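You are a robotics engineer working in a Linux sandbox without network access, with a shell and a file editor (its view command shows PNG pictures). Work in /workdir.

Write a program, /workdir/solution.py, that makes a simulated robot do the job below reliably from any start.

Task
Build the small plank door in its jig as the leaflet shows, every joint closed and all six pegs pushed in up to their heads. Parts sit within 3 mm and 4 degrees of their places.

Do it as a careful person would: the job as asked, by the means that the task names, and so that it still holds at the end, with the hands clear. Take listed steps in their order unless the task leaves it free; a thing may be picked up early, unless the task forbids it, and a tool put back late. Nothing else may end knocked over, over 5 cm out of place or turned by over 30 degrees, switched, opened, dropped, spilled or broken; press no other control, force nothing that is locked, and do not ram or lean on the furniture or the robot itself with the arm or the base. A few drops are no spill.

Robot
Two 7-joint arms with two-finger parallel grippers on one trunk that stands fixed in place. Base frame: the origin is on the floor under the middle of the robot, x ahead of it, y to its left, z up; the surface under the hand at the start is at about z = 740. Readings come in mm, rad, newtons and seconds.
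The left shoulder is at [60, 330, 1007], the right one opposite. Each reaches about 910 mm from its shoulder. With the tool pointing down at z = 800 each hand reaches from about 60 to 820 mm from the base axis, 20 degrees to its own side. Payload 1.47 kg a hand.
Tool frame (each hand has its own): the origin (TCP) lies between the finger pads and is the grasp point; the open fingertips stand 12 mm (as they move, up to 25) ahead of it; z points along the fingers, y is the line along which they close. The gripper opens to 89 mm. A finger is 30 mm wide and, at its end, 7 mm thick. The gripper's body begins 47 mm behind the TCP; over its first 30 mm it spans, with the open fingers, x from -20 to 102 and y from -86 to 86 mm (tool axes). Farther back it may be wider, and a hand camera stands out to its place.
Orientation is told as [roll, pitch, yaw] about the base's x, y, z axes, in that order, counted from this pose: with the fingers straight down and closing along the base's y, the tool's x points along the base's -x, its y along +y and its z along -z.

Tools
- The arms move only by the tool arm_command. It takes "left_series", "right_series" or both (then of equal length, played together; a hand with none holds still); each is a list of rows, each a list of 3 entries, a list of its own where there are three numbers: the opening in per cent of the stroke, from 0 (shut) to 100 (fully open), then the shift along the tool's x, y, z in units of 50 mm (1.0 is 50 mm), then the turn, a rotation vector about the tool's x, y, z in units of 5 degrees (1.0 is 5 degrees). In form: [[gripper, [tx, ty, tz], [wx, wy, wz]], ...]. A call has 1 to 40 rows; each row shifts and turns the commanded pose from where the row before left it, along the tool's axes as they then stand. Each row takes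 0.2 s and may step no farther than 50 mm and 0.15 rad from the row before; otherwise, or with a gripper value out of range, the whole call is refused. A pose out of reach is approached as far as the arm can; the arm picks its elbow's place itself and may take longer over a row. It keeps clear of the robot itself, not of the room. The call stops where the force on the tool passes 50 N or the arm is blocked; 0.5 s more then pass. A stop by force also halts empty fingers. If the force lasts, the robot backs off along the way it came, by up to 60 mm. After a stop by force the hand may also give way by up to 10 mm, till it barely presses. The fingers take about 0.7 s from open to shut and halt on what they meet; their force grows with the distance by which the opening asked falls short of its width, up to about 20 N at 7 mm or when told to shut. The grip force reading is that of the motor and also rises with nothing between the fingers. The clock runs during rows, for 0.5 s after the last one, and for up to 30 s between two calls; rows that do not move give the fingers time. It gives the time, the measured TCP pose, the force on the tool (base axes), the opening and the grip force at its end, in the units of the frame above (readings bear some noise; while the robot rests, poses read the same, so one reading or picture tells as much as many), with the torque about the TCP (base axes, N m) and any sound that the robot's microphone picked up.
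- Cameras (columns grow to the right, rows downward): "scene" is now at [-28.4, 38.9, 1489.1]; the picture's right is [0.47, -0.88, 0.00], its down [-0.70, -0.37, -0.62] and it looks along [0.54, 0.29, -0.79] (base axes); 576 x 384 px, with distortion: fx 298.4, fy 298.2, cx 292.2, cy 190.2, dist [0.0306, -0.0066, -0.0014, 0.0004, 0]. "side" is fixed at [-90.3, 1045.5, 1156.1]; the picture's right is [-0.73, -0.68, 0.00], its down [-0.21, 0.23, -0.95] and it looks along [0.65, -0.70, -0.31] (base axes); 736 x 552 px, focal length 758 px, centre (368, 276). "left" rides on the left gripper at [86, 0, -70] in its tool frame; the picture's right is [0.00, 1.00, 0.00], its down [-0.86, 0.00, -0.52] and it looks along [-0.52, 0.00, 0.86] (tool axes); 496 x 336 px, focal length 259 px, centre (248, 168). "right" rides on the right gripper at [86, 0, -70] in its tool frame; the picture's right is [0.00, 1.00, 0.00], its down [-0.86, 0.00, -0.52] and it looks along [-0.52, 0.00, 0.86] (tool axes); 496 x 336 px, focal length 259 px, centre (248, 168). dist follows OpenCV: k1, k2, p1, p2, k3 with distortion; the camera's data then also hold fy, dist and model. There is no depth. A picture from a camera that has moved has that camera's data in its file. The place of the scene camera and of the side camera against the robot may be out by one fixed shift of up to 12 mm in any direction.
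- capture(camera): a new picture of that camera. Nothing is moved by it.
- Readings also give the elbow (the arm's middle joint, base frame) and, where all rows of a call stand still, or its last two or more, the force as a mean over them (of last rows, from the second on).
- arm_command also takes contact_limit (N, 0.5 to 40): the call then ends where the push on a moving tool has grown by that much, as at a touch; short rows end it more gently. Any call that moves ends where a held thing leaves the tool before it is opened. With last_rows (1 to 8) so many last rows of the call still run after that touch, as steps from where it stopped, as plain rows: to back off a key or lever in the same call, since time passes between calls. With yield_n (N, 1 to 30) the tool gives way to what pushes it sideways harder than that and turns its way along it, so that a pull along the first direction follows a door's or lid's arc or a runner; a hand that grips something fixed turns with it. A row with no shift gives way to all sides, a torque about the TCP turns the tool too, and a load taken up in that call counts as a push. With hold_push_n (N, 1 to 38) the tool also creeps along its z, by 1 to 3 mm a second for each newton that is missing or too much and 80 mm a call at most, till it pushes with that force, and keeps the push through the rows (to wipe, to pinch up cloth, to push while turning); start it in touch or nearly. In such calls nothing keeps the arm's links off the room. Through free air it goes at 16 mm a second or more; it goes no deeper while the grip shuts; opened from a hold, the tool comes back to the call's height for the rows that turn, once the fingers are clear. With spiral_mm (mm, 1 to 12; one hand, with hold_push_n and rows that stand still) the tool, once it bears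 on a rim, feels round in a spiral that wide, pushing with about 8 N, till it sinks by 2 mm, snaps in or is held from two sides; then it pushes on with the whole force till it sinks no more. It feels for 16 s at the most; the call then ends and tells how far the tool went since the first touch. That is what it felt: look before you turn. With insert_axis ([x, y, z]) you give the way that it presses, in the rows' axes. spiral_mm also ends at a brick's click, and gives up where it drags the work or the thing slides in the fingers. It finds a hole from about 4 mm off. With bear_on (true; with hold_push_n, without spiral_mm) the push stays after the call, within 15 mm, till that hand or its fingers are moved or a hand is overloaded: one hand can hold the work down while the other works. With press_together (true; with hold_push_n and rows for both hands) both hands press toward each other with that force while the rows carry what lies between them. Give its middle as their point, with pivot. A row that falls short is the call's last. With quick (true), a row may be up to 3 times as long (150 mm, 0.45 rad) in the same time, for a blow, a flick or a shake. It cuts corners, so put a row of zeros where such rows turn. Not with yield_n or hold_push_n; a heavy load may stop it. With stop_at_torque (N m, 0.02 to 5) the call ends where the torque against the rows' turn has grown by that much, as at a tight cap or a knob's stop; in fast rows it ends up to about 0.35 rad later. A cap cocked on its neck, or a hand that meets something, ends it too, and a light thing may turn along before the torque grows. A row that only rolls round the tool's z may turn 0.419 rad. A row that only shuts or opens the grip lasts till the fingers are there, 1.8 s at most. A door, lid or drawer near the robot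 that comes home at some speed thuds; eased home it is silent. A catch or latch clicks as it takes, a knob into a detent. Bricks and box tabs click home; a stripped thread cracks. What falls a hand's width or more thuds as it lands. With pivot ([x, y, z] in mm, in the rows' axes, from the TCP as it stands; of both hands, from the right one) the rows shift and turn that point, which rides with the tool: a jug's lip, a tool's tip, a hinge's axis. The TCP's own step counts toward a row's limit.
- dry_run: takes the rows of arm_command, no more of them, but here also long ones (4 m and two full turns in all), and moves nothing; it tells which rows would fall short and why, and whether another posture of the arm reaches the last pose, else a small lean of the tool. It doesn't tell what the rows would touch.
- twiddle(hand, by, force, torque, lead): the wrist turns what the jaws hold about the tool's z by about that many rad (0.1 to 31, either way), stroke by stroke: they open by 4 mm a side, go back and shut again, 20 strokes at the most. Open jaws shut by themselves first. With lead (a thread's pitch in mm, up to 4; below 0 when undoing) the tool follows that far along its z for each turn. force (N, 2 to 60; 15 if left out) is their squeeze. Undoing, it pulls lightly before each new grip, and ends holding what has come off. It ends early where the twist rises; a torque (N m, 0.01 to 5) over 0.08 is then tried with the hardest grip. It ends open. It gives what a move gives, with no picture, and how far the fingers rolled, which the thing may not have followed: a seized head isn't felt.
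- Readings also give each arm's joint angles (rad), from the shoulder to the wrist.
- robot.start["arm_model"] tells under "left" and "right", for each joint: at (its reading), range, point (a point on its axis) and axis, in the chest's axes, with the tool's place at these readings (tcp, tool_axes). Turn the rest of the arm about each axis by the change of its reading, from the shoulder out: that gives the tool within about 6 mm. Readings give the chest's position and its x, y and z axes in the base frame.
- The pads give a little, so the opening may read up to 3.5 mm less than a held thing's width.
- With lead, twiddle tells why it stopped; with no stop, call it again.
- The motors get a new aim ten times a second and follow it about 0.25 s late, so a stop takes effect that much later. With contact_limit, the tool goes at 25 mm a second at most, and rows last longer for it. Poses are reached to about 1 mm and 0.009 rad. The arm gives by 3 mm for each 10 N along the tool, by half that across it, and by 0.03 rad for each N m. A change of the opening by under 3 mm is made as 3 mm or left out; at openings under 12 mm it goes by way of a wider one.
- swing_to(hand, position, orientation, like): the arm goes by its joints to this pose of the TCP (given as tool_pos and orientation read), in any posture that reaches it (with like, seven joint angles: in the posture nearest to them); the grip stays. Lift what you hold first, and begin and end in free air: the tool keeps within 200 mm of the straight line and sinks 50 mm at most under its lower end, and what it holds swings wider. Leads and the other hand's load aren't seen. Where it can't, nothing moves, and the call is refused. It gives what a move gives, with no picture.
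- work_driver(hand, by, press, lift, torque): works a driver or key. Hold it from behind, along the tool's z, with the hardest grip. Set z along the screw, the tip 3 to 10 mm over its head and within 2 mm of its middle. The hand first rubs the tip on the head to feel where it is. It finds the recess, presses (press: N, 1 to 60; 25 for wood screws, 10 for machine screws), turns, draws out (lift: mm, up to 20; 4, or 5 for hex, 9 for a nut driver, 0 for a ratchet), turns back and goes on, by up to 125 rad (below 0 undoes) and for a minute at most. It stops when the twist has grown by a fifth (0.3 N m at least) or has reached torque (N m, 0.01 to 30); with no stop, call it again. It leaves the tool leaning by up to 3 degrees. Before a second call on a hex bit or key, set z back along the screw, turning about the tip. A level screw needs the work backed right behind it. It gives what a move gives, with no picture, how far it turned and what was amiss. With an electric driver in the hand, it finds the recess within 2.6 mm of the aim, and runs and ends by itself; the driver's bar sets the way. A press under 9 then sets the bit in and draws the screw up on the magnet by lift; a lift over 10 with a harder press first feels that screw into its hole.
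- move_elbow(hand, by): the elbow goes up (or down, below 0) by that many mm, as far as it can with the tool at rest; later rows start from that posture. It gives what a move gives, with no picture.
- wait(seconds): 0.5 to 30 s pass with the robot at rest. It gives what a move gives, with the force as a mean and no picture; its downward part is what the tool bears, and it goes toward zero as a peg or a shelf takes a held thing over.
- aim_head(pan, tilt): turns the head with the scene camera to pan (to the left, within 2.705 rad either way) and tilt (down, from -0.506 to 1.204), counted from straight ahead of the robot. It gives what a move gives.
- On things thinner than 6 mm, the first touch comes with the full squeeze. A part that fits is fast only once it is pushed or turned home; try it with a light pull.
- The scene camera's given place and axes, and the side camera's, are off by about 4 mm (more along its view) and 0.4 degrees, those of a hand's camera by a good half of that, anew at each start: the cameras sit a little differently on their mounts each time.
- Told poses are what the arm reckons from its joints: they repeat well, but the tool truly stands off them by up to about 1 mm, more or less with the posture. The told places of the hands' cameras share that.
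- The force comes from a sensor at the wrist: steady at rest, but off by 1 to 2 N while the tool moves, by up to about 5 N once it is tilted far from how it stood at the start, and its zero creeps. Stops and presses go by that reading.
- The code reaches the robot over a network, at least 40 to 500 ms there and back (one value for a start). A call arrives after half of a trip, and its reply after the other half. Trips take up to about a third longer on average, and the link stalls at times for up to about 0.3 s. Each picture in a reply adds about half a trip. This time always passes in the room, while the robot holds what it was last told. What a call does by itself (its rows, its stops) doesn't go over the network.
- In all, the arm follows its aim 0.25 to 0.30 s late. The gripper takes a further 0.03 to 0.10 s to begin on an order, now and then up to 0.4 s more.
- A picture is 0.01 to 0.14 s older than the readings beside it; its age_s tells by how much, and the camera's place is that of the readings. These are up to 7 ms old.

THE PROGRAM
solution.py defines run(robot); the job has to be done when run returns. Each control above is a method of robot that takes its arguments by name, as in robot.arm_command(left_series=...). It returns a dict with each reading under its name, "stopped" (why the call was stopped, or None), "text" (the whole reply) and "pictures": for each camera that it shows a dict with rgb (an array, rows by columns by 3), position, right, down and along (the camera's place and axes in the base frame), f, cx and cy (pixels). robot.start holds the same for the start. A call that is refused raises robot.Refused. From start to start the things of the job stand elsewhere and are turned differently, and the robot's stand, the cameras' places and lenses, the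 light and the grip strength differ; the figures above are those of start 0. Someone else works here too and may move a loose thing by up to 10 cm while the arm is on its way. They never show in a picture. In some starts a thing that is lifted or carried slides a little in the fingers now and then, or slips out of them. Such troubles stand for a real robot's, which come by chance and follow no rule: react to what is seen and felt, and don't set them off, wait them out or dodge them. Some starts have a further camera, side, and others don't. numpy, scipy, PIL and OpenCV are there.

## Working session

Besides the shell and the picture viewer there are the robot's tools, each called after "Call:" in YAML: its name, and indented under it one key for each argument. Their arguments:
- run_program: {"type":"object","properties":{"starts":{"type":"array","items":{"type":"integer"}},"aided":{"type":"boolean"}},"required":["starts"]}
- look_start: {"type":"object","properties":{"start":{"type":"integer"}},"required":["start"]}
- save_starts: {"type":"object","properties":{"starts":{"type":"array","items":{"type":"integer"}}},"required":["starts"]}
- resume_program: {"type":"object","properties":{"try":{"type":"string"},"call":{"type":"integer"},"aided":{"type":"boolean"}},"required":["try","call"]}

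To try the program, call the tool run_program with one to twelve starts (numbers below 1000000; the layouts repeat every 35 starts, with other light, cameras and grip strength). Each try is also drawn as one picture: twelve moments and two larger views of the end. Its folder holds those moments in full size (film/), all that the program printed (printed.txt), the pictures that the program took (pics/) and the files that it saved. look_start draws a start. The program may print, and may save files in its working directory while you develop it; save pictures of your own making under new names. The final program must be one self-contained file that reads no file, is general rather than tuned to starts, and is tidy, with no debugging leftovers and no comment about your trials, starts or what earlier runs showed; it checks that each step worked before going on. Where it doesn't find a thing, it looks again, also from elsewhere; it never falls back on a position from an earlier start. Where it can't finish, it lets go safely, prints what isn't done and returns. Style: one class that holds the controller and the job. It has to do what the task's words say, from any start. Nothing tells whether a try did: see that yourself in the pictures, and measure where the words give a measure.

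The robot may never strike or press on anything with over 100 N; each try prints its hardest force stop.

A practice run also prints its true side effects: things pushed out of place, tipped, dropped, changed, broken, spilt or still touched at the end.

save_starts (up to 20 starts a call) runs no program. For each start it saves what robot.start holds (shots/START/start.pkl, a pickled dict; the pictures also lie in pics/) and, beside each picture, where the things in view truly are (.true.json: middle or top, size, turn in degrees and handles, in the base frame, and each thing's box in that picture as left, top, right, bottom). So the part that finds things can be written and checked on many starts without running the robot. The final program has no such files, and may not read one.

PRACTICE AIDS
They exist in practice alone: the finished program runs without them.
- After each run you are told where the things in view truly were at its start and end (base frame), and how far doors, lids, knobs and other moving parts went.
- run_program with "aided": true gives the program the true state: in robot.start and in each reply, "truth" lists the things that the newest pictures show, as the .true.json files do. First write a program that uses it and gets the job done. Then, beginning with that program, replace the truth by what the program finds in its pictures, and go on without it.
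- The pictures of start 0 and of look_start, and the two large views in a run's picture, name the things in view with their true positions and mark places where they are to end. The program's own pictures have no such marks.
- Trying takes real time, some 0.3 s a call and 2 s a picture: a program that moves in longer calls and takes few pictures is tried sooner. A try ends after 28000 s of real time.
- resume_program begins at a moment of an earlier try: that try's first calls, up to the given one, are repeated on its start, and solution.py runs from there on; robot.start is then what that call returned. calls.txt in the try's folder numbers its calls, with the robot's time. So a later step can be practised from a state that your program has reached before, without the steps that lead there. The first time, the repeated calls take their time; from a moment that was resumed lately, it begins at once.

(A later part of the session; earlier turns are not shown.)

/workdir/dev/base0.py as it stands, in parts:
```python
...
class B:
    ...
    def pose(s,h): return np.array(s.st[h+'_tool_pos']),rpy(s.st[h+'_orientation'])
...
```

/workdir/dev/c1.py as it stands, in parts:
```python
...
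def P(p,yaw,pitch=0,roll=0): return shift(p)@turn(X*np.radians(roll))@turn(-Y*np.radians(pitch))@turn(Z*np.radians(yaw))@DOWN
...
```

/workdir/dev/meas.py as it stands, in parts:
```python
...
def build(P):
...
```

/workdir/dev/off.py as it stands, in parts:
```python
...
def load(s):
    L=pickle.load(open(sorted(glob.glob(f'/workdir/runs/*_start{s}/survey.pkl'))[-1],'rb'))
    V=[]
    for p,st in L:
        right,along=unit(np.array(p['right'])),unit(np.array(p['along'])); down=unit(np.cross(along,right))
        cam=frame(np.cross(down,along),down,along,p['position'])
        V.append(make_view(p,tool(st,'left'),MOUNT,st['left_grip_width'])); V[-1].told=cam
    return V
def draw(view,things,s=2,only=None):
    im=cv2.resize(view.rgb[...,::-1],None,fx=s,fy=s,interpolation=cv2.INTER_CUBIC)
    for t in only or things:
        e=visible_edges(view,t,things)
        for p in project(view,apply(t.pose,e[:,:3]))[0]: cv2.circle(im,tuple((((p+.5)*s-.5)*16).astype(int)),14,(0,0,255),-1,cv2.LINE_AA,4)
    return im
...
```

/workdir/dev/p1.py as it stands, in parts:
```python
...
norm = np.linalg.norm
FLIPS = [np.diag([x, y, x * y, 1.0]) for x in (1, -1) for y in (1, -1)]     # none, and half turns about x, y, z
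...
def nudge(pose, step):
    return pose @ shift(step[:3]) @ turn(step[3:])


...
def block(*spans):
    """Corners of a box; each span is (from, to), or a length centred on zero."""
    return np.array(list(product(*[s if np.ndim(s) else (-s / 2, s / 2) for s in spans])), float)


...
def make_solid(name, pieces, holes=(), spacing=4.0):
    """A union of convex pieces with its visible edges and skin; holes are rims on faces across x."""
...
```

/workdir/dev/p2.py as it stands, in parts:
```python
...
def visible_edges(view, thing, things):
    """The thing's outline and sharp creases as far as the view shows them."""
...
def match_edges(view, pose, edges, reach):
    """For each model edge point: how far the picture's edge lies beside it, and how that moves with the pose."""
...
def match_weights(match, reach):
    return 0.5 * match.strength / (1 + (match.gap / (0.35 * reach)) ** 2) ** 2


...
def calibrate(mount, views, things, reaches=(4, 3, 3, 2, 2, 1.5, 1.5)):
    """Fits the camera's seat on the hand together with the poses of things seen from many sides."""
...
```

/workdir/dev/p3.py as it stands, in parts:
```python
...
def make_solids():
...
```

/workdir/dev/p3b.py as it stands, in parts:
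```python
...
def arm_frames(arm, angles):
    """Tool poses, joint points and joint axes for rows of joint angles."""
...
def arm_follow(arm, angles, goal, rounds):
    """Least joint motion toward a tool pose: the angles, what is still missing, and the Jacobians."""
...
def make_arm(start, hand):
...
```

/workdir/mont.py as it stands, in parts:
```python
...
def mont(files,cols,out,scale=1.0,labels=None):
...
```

View /workdir/view/a.png

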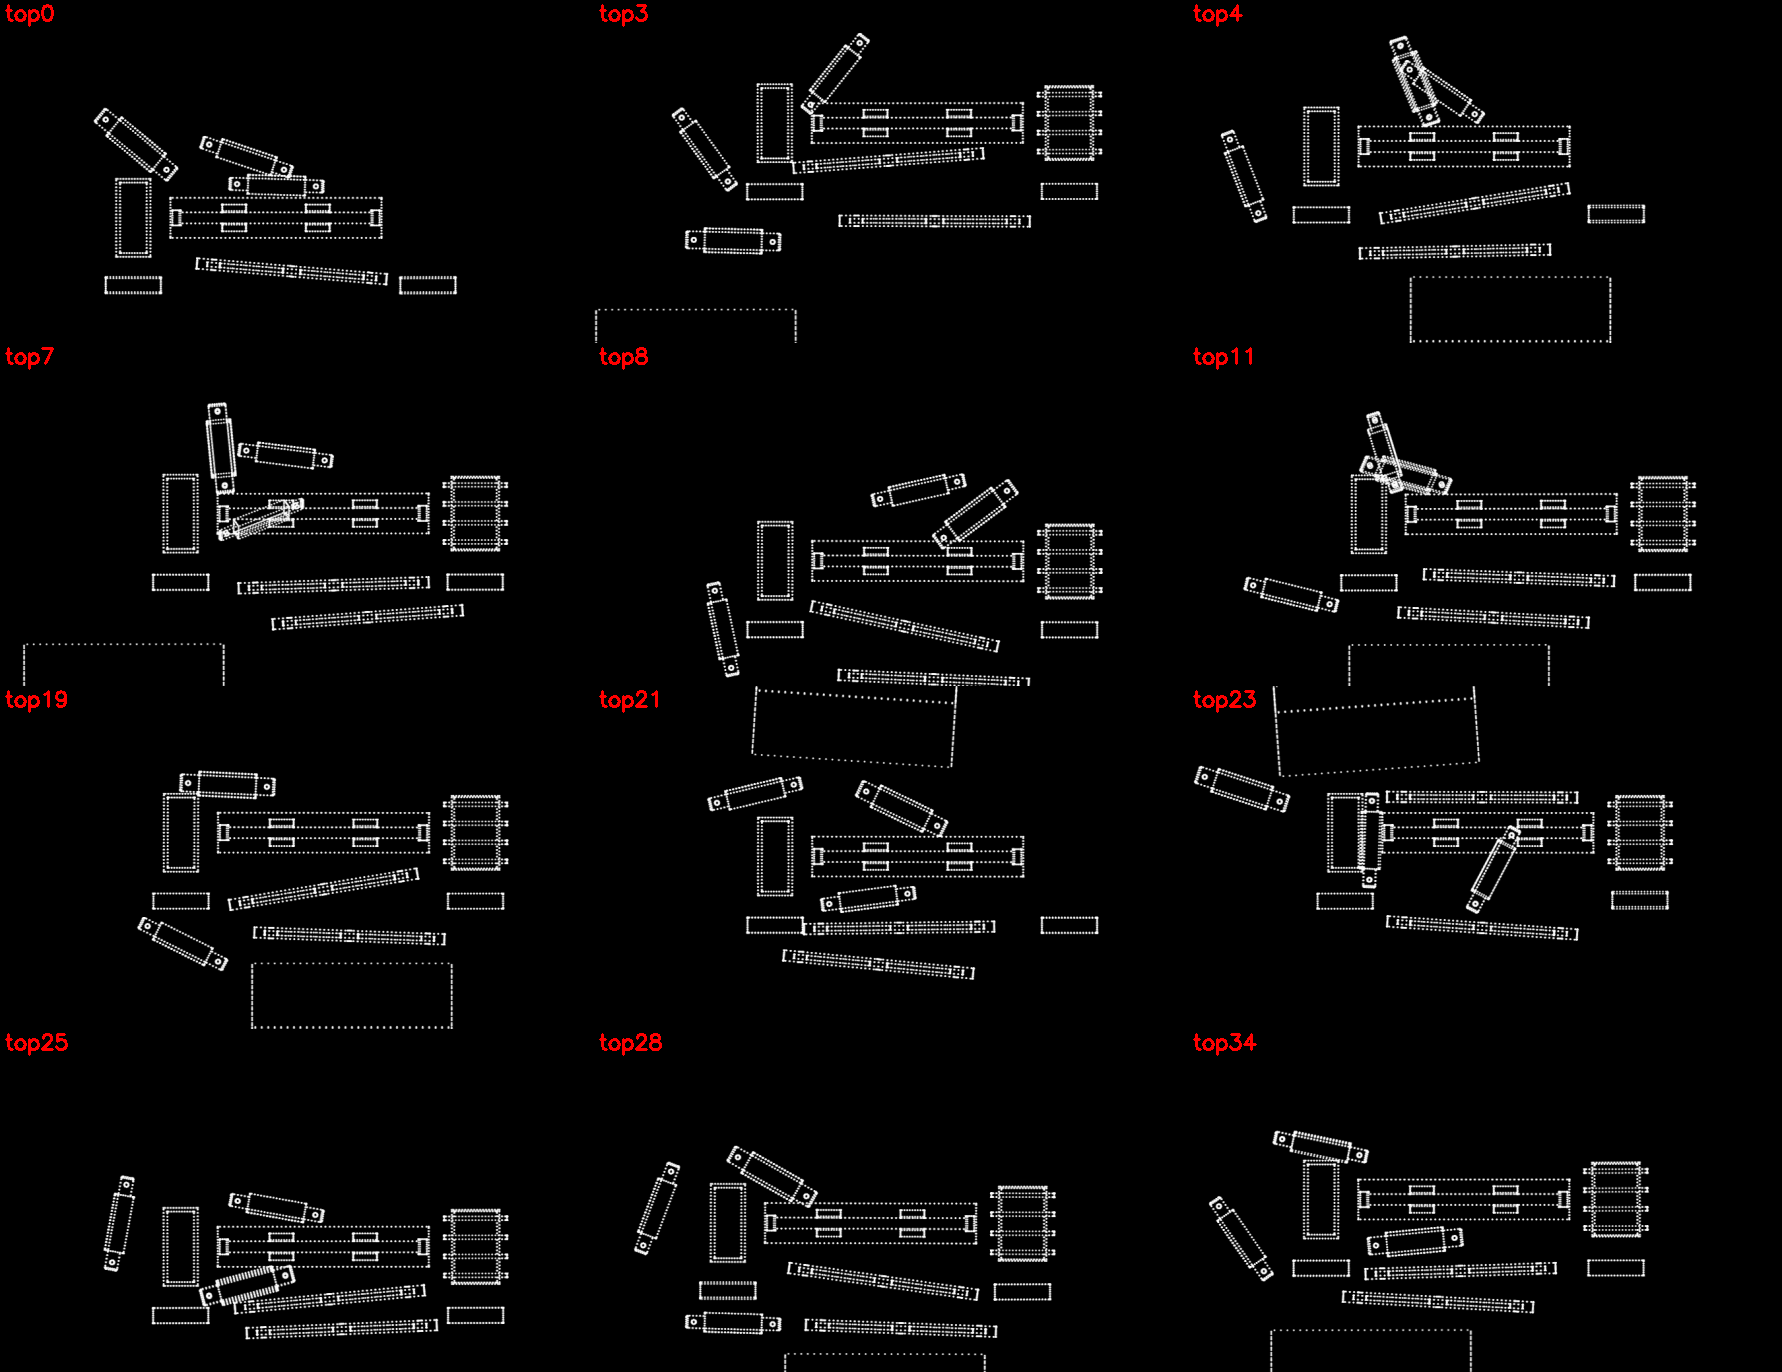

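```bash
cd /workdir/dev && cat > t6.py <<'E'
from off import *
st=pickle.load(open('../shots/3/start.pkl','rb')); arm=make_arm(st,'left'); print(arm.limits)
P0,pts,ax=arm_frames(arm,np.zeros((1,7))); print(pts[0],ax[0],P0[0])
rng=np.random.default_rng(0)
seeds=rng.uniform([-2,-1,-2,.5,-2,-1,-2],[2,1.5,2,3,2,2,2],(40,7))
def ok(T):
    r=arm_follow(arm,seeds,T,40); q=(r.angles+np.pi)%(2*np.pi)-np.pi; q[:,3]=r.angles[:,3]
    good=((q>arm.limits[0])&(q<arm.limits[1])).all(1)
    return r.miss[good].min() if good.any() else 999
for x,y in ((782,-80),(742,-80),(732,-80),(702,-80)):
    for dy in (0,50):
        print(x,y,dy,[round(ok(P([x,y+dy,815],-90,0,-r))) for r in (0,15,30,45,60,75)])
for s in range(35):
    f=f'../shots/{s}/pics/000_scene.true.json'
    d=pickle.load(open(f'../shots/{s}/start.pkl','rb'))
    if os.path.exists(f):
        b=[t['centre'] for t in json.load(open(f))['things'] if t['name']=='door board']; print(s,np.mean(b,0)[:2]+[0,320],d['chest position'],end='; ')
E
python3 t6.py
```

```text
[[-3.05 -2.02 -3.05 -0.05 -3.05 -1.66 -3.05]
 [ 3.05  2.06  3.05  3.16  3.05  3.11  3.05]]
[[  60.    329.9  1007.1 ]
 [  60.    329.9  1007.1 ]
 [  60.    329.88 1300.03]
 [ 112.48  329.82 1300.07]
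 [  35.01  329.91 1642.57]
 [  35.01  329.91 1642.57]
 [ -40.96  329.88 1739.56]] [[ 0.  0. -1.]
 [ 0.  1.  0.]
 [-0.  0. -1.]
 [ 0.  1.  0.]
 [-0.  0. -1.]
 [ 0.  1. -0.]
 [ 0. -0. -1.]] [[  -1.     -0.     -0.    -40.96]
 [   0.     -1.      0.    329.87]
 [  -0.      0.      1.   1889.36]
 [   0.      0.      0.      1.  ]]
782 -80 0 [95, 75, 54, 40, 30, 31]
782 -80 50 [80, 55, 37, 24, 18, 21]
742 -80 0 [70, 40, 17, 0, 0, 0]
742 -80 50 [44, 20, 0, 0, 0, 0]
732 -80 0 [57, 32, 8, 0, 0, 0]
732 -80 50 [38, 11, 0, 0, 0, 0]
702 -80 0 [37, 6, 0, 0, 0, 0]
702 -80 50 [13, 0, 0, 0, 0, 0]
1 [622. 290.] [-0.0, -0.0, 1006.9]; 2 [572. 240.] [0.1, 0.1, 1006.8]; 5 [572. 340.] [0.1, -0.1, 1007.0]; 6 [672. 240.] [0.2, 0.1, 1006.9]; 7 [622. 240.] [-0.1, 0.0, 1006.9]; 9 [622. 290.] [0.0, 0.1, 1006.9]; 10 [622. 240.] [0.1, 0.0, 1007.1]; 11 [622. 240.] [-0.1, 0.3, 1006.8]; 12 [572. 240.] [-0.2, -0.1, 1007.2]; 13 [622. 240.] [-0.0, -0.1, 1007.0]; 14 [672. 240.] [0.1, 0.0, 1007.1]; 15 [622. 240.] [-0.0, -0.1, 1007.1]; 16 [622. 240.] [0.1, 0.0, 1006.6]; 17 [622. 240.] [-0.1, 0.2, 1006.8]; 18 [572. 290.] [-0.1, 0.2, 1006.9]; 20 [672. 240.] [-0.1, -0.2, 1006.8]; 22 [622. 240.] [0.1, -0.1, 1007.0]; 24 [672. 290.] [0.1, -0.1, 1006.9]; 26 [522. 240.] [0.1, 0.1, 1007.0]; 27 [622. 290.] [-0.0, -0.1, 1007.0]; 29 [572. 290.] [0.0, -0.0, 1007.1]; 30 [572. 340.] [0.0, 0.1, 1007.0]; 31 [522. 240.] [0.0, 0.1, 1007.0]; 32 [622. 240.] [0.0, -0.1, 1006.8]; 33 [572. 290.] [0.1, -0.0, 1007.1]; 
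```

```bash
cd /workdir/dev && cat > t3.py <<'E'
from off import *
fs=sorted(glob.glob('/workdir/runs/00[456]_start1/pics/*_left.json'))
out=[]
for tgt in ([622,-30,765],[478,590,760]):
    c=[]
    for f in fs:
        j=json.load(open(f)); d=np.array(tgt)-j['position']; a=d@j['along']
        u,v=d@j['right']/a*259+248,d@j['down']/a*259+168
        if 60<u<436 and 30<v<280: c.append((round(a),f,u,v))
    c.sort(); print([(a,f[-28:]) for a,f,u,v in c[:8]])
    for a,f,u,v in c[:6]:
        im=cv2.imread(f[:-4]+'png'); s=a/259*2.1
        out.append(cv2.warpAffine(im,np.array([[s,0,250-s*u],[0,s,200-s*v]]),(500,400),flags=cv2.INTER_CUBIC))
mont(out,4,'/workdir/view/a.png',0.9)
E
python3 t3.py
```

```text
[(251, '06_start1/pics/177_left.json'), (257, '06_start1/pics/122_left.json'), (258, '06_start1/pics/125_left.json'), (359, '06_start1/pics/200_left.json'), (394, '05_start1/pics/059_left.json'), (394, '05_start1/pics/063_left.json'), (394, '05_start1/pics/068_left.json'), (394, '05_start1/pics/072_left.json')]
[(139, '06_start1/pics/149_left.json'), (140, '06_start1/pics/142_left.json'), (140, '06_start1/pics/153_left.json'), (141, '06_start1/pics/146_left.json'), (156, '06_start1/pics/189_left.json'), (156, '06_start1/pics/191_left.json'), (170, '04_start1/pics/032_left.json'), (172, '04_start1/pics/034_left.json')]
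```

View /workdir/view/a.png

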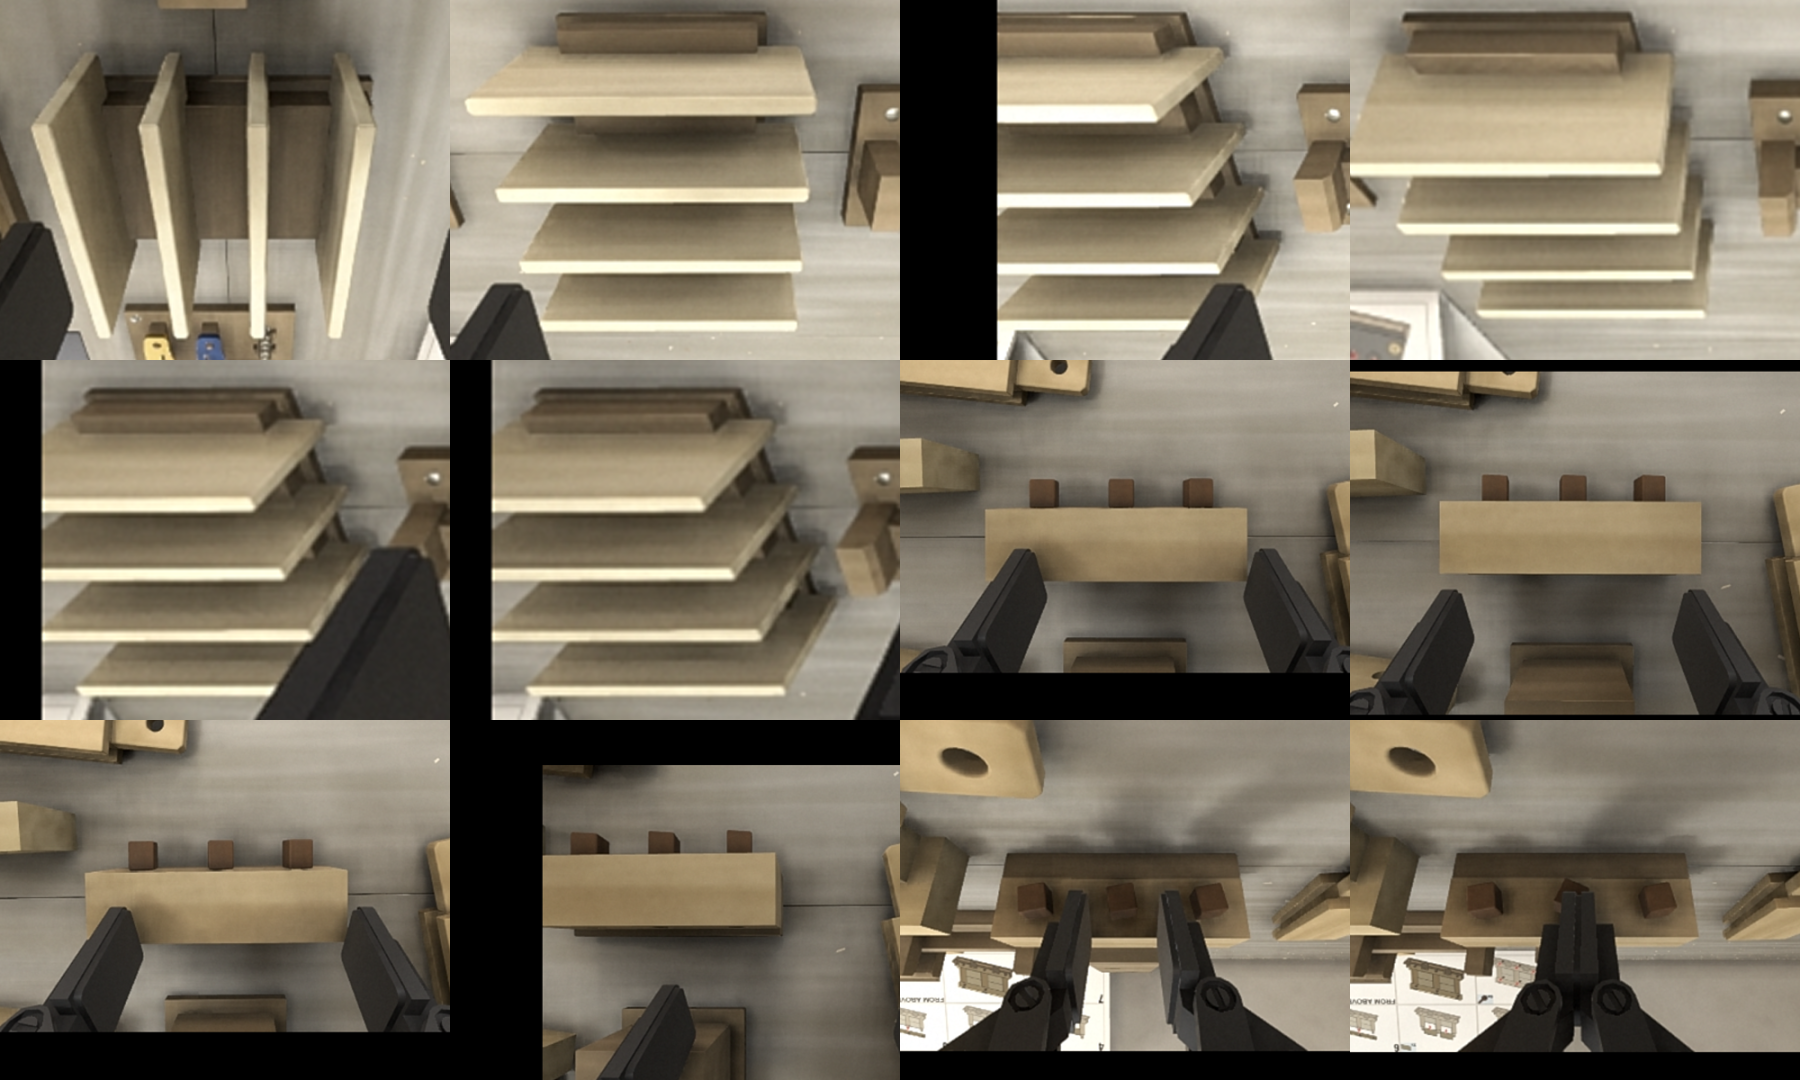

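```bash
cd /workdir/dev && cat > fitdims.py <<'E'
from off import *
def fitdims(build,P,sets,reaches=(4,4,3,3,2.5,2,2,1.5,1.5,1.5),prior=(.01,.01,.01,10,10,10)):
    "sets: list of (thing, views, others)"
    keys=list(P); n=len(keys)+6*len(sets)
    for it,reach in enumerate(reaches):
        S=build(P); D=np.zeros((len(S.edges),3,len(keys)))
        for j,k in enumerate(keys):
            S2=build({**P,k:P[k]+2e-3})
            if len(S2.edges)==len(S.edges):
                d=(S2.edges[:,:3]-S.edges[:,:3])/2e-3; d[norm(d,axis=1)>5]=0; D[:,:,j]=d
        S.edges=np.c_[S.edges,np.arange(len(S.edges))]
        H=np.zeros((n,n)); g=np.zeros(n); res=[]
        for ti,(t,V,T) in enumerate(sets):
            t.solid=S
            for v in V:
                e=visible_edges(v,t,T)
                if len(e)<3: continue
                m=match_edges(v,t.pose,e,reach); idx=np.r_[0:len(keys),len(keys)+6*ti+np.arange(6)]
                J=np.c_[np.einsum('ni,nij->nj',m.by_thing[:,:3],D[e[:,-1].astype(int)]),m.by_thing]
                w=match_weights(m,reach); H[np.ix_(idx,idx)]+=J.T*w@J; g[idx]+=J.T*w@m.gap; res+=list(m.gap[m.strength>0])
        d=np.linalg.solve(H+np.diag(np.r_[np.ones(len(keys))*.1,np.tile(prior,len(sets))]),g)
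        for j,k in enumerate(keys): P[k]+=d[j]
        for ti,(t,_,_) in enumerate(sets): t.pose=nudge(t.pose,d[len(keys)+6*ti:][:6])
    print('%.3f'%np.median(np.abs(res)),{k:round(float(v),1) for k,v in P.items()})
if __name__=='__main__':
    S=make_solids(); A=[];B=[];L=[]
    for s in (3,7,25,34,23,21):
        V=load(s); T=[Record(solid=S[k],pose=p) for k,p in pickle.load(open(f'/tmp/T{s}.pkl','rb')) if k!='leaflet' or s in(21,23)]
        calibrate(MOUNT,V,[t for t in T if t.solid.wooden])
        for t in T:
            if t.solid.fixed and t.pose[0,0]<0: t.pose=t.pose@FLIPS[3]
            if t.solid.name=='peg block' and s<30 and s!=23: A.append((t,V,T))
            if t.solid.name=='full rack': B.append((t,V,T))
            if t.solid.name=='leaflet': L.append((t,V,T))
    fitdims(lambda P:make_solid('',[block(P['w'],P['l'],(P['b'],P['h'])),block((-P['f'],P['r']),P['bl'],(0,P['b']))]),dict(w=32,l=116,h=42,b=6,f=24,r=24,bl=116.3),A)
    for t,_,T in A: print(t.pose[:3,3]-T[0].pose[:3,3])
    def rack(P):
        sl=P['sl']/2
        return make_solid('',[block(P['l'],P['w'],(0,P['b']))]+[block(x,P['bw'],(P['b'],P['h'])) for x in [(-P['e'],-60-sl),(60+sl,P['e'])]+[(c-20+sl,c+20-sl) for c in(-40,0,40)]]+[block((x-P['t']/2,x+P['t']/2),P['bl'],(P['b'],P['top'])) for x in(-60,-20,20,60)])
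    fitdims(rack,dict(l=156,w=100,b=8,bw=90,h=24,e=75,sl=9.5,t=8,bl=132,top=74),B)
    for t,_,T in B: print(t.pose[:3,3]-T[0].pose[:3,3])
    mont([draw(A[0][1][7],A[0][2]),draw(B[0][1][16],B[0][2]),draw(L[0][1][19],L[0][2]),draw(L[1][1][25],L[1][2])],2,'/workdir/view/a.png',.9)
E
python3 fitdims.py
```

```text
0.170 {'w': 32.3, 'l': 116.1, 'h': 40.8, 'b': 0.0, 'f': 21.6, 'r': 20.2, 'bl': 116.1}
[-144.28  299.97    1.31]
[-143.82 -319.85    1.37]
[-143.77 -320.18    1.27]
[-144.51  299.95    0.67]
[-144.3  -320.55    1.18]
[-144.73  299.93    1.09]
[-144.54 -319.51    1.97]
[-143.9   300.11    1.1 ]
0.221 {'l': 156.6, 'w': 100.3, 'b': 7.2, 'bw': 89.5, 'h': 22.5, 'e': 75.3, 'sl': 9.6, 't': 7.2, 'bl': 131.0, 'top': 72.7}
[   0.18 -319.93    0.96]
[   0.42 -319.99    1.23]
[  -0.17 -320.59    0.9 ]
[   0.27 -320.36    0.87]
[   0.04 -320.14    0.96]
```

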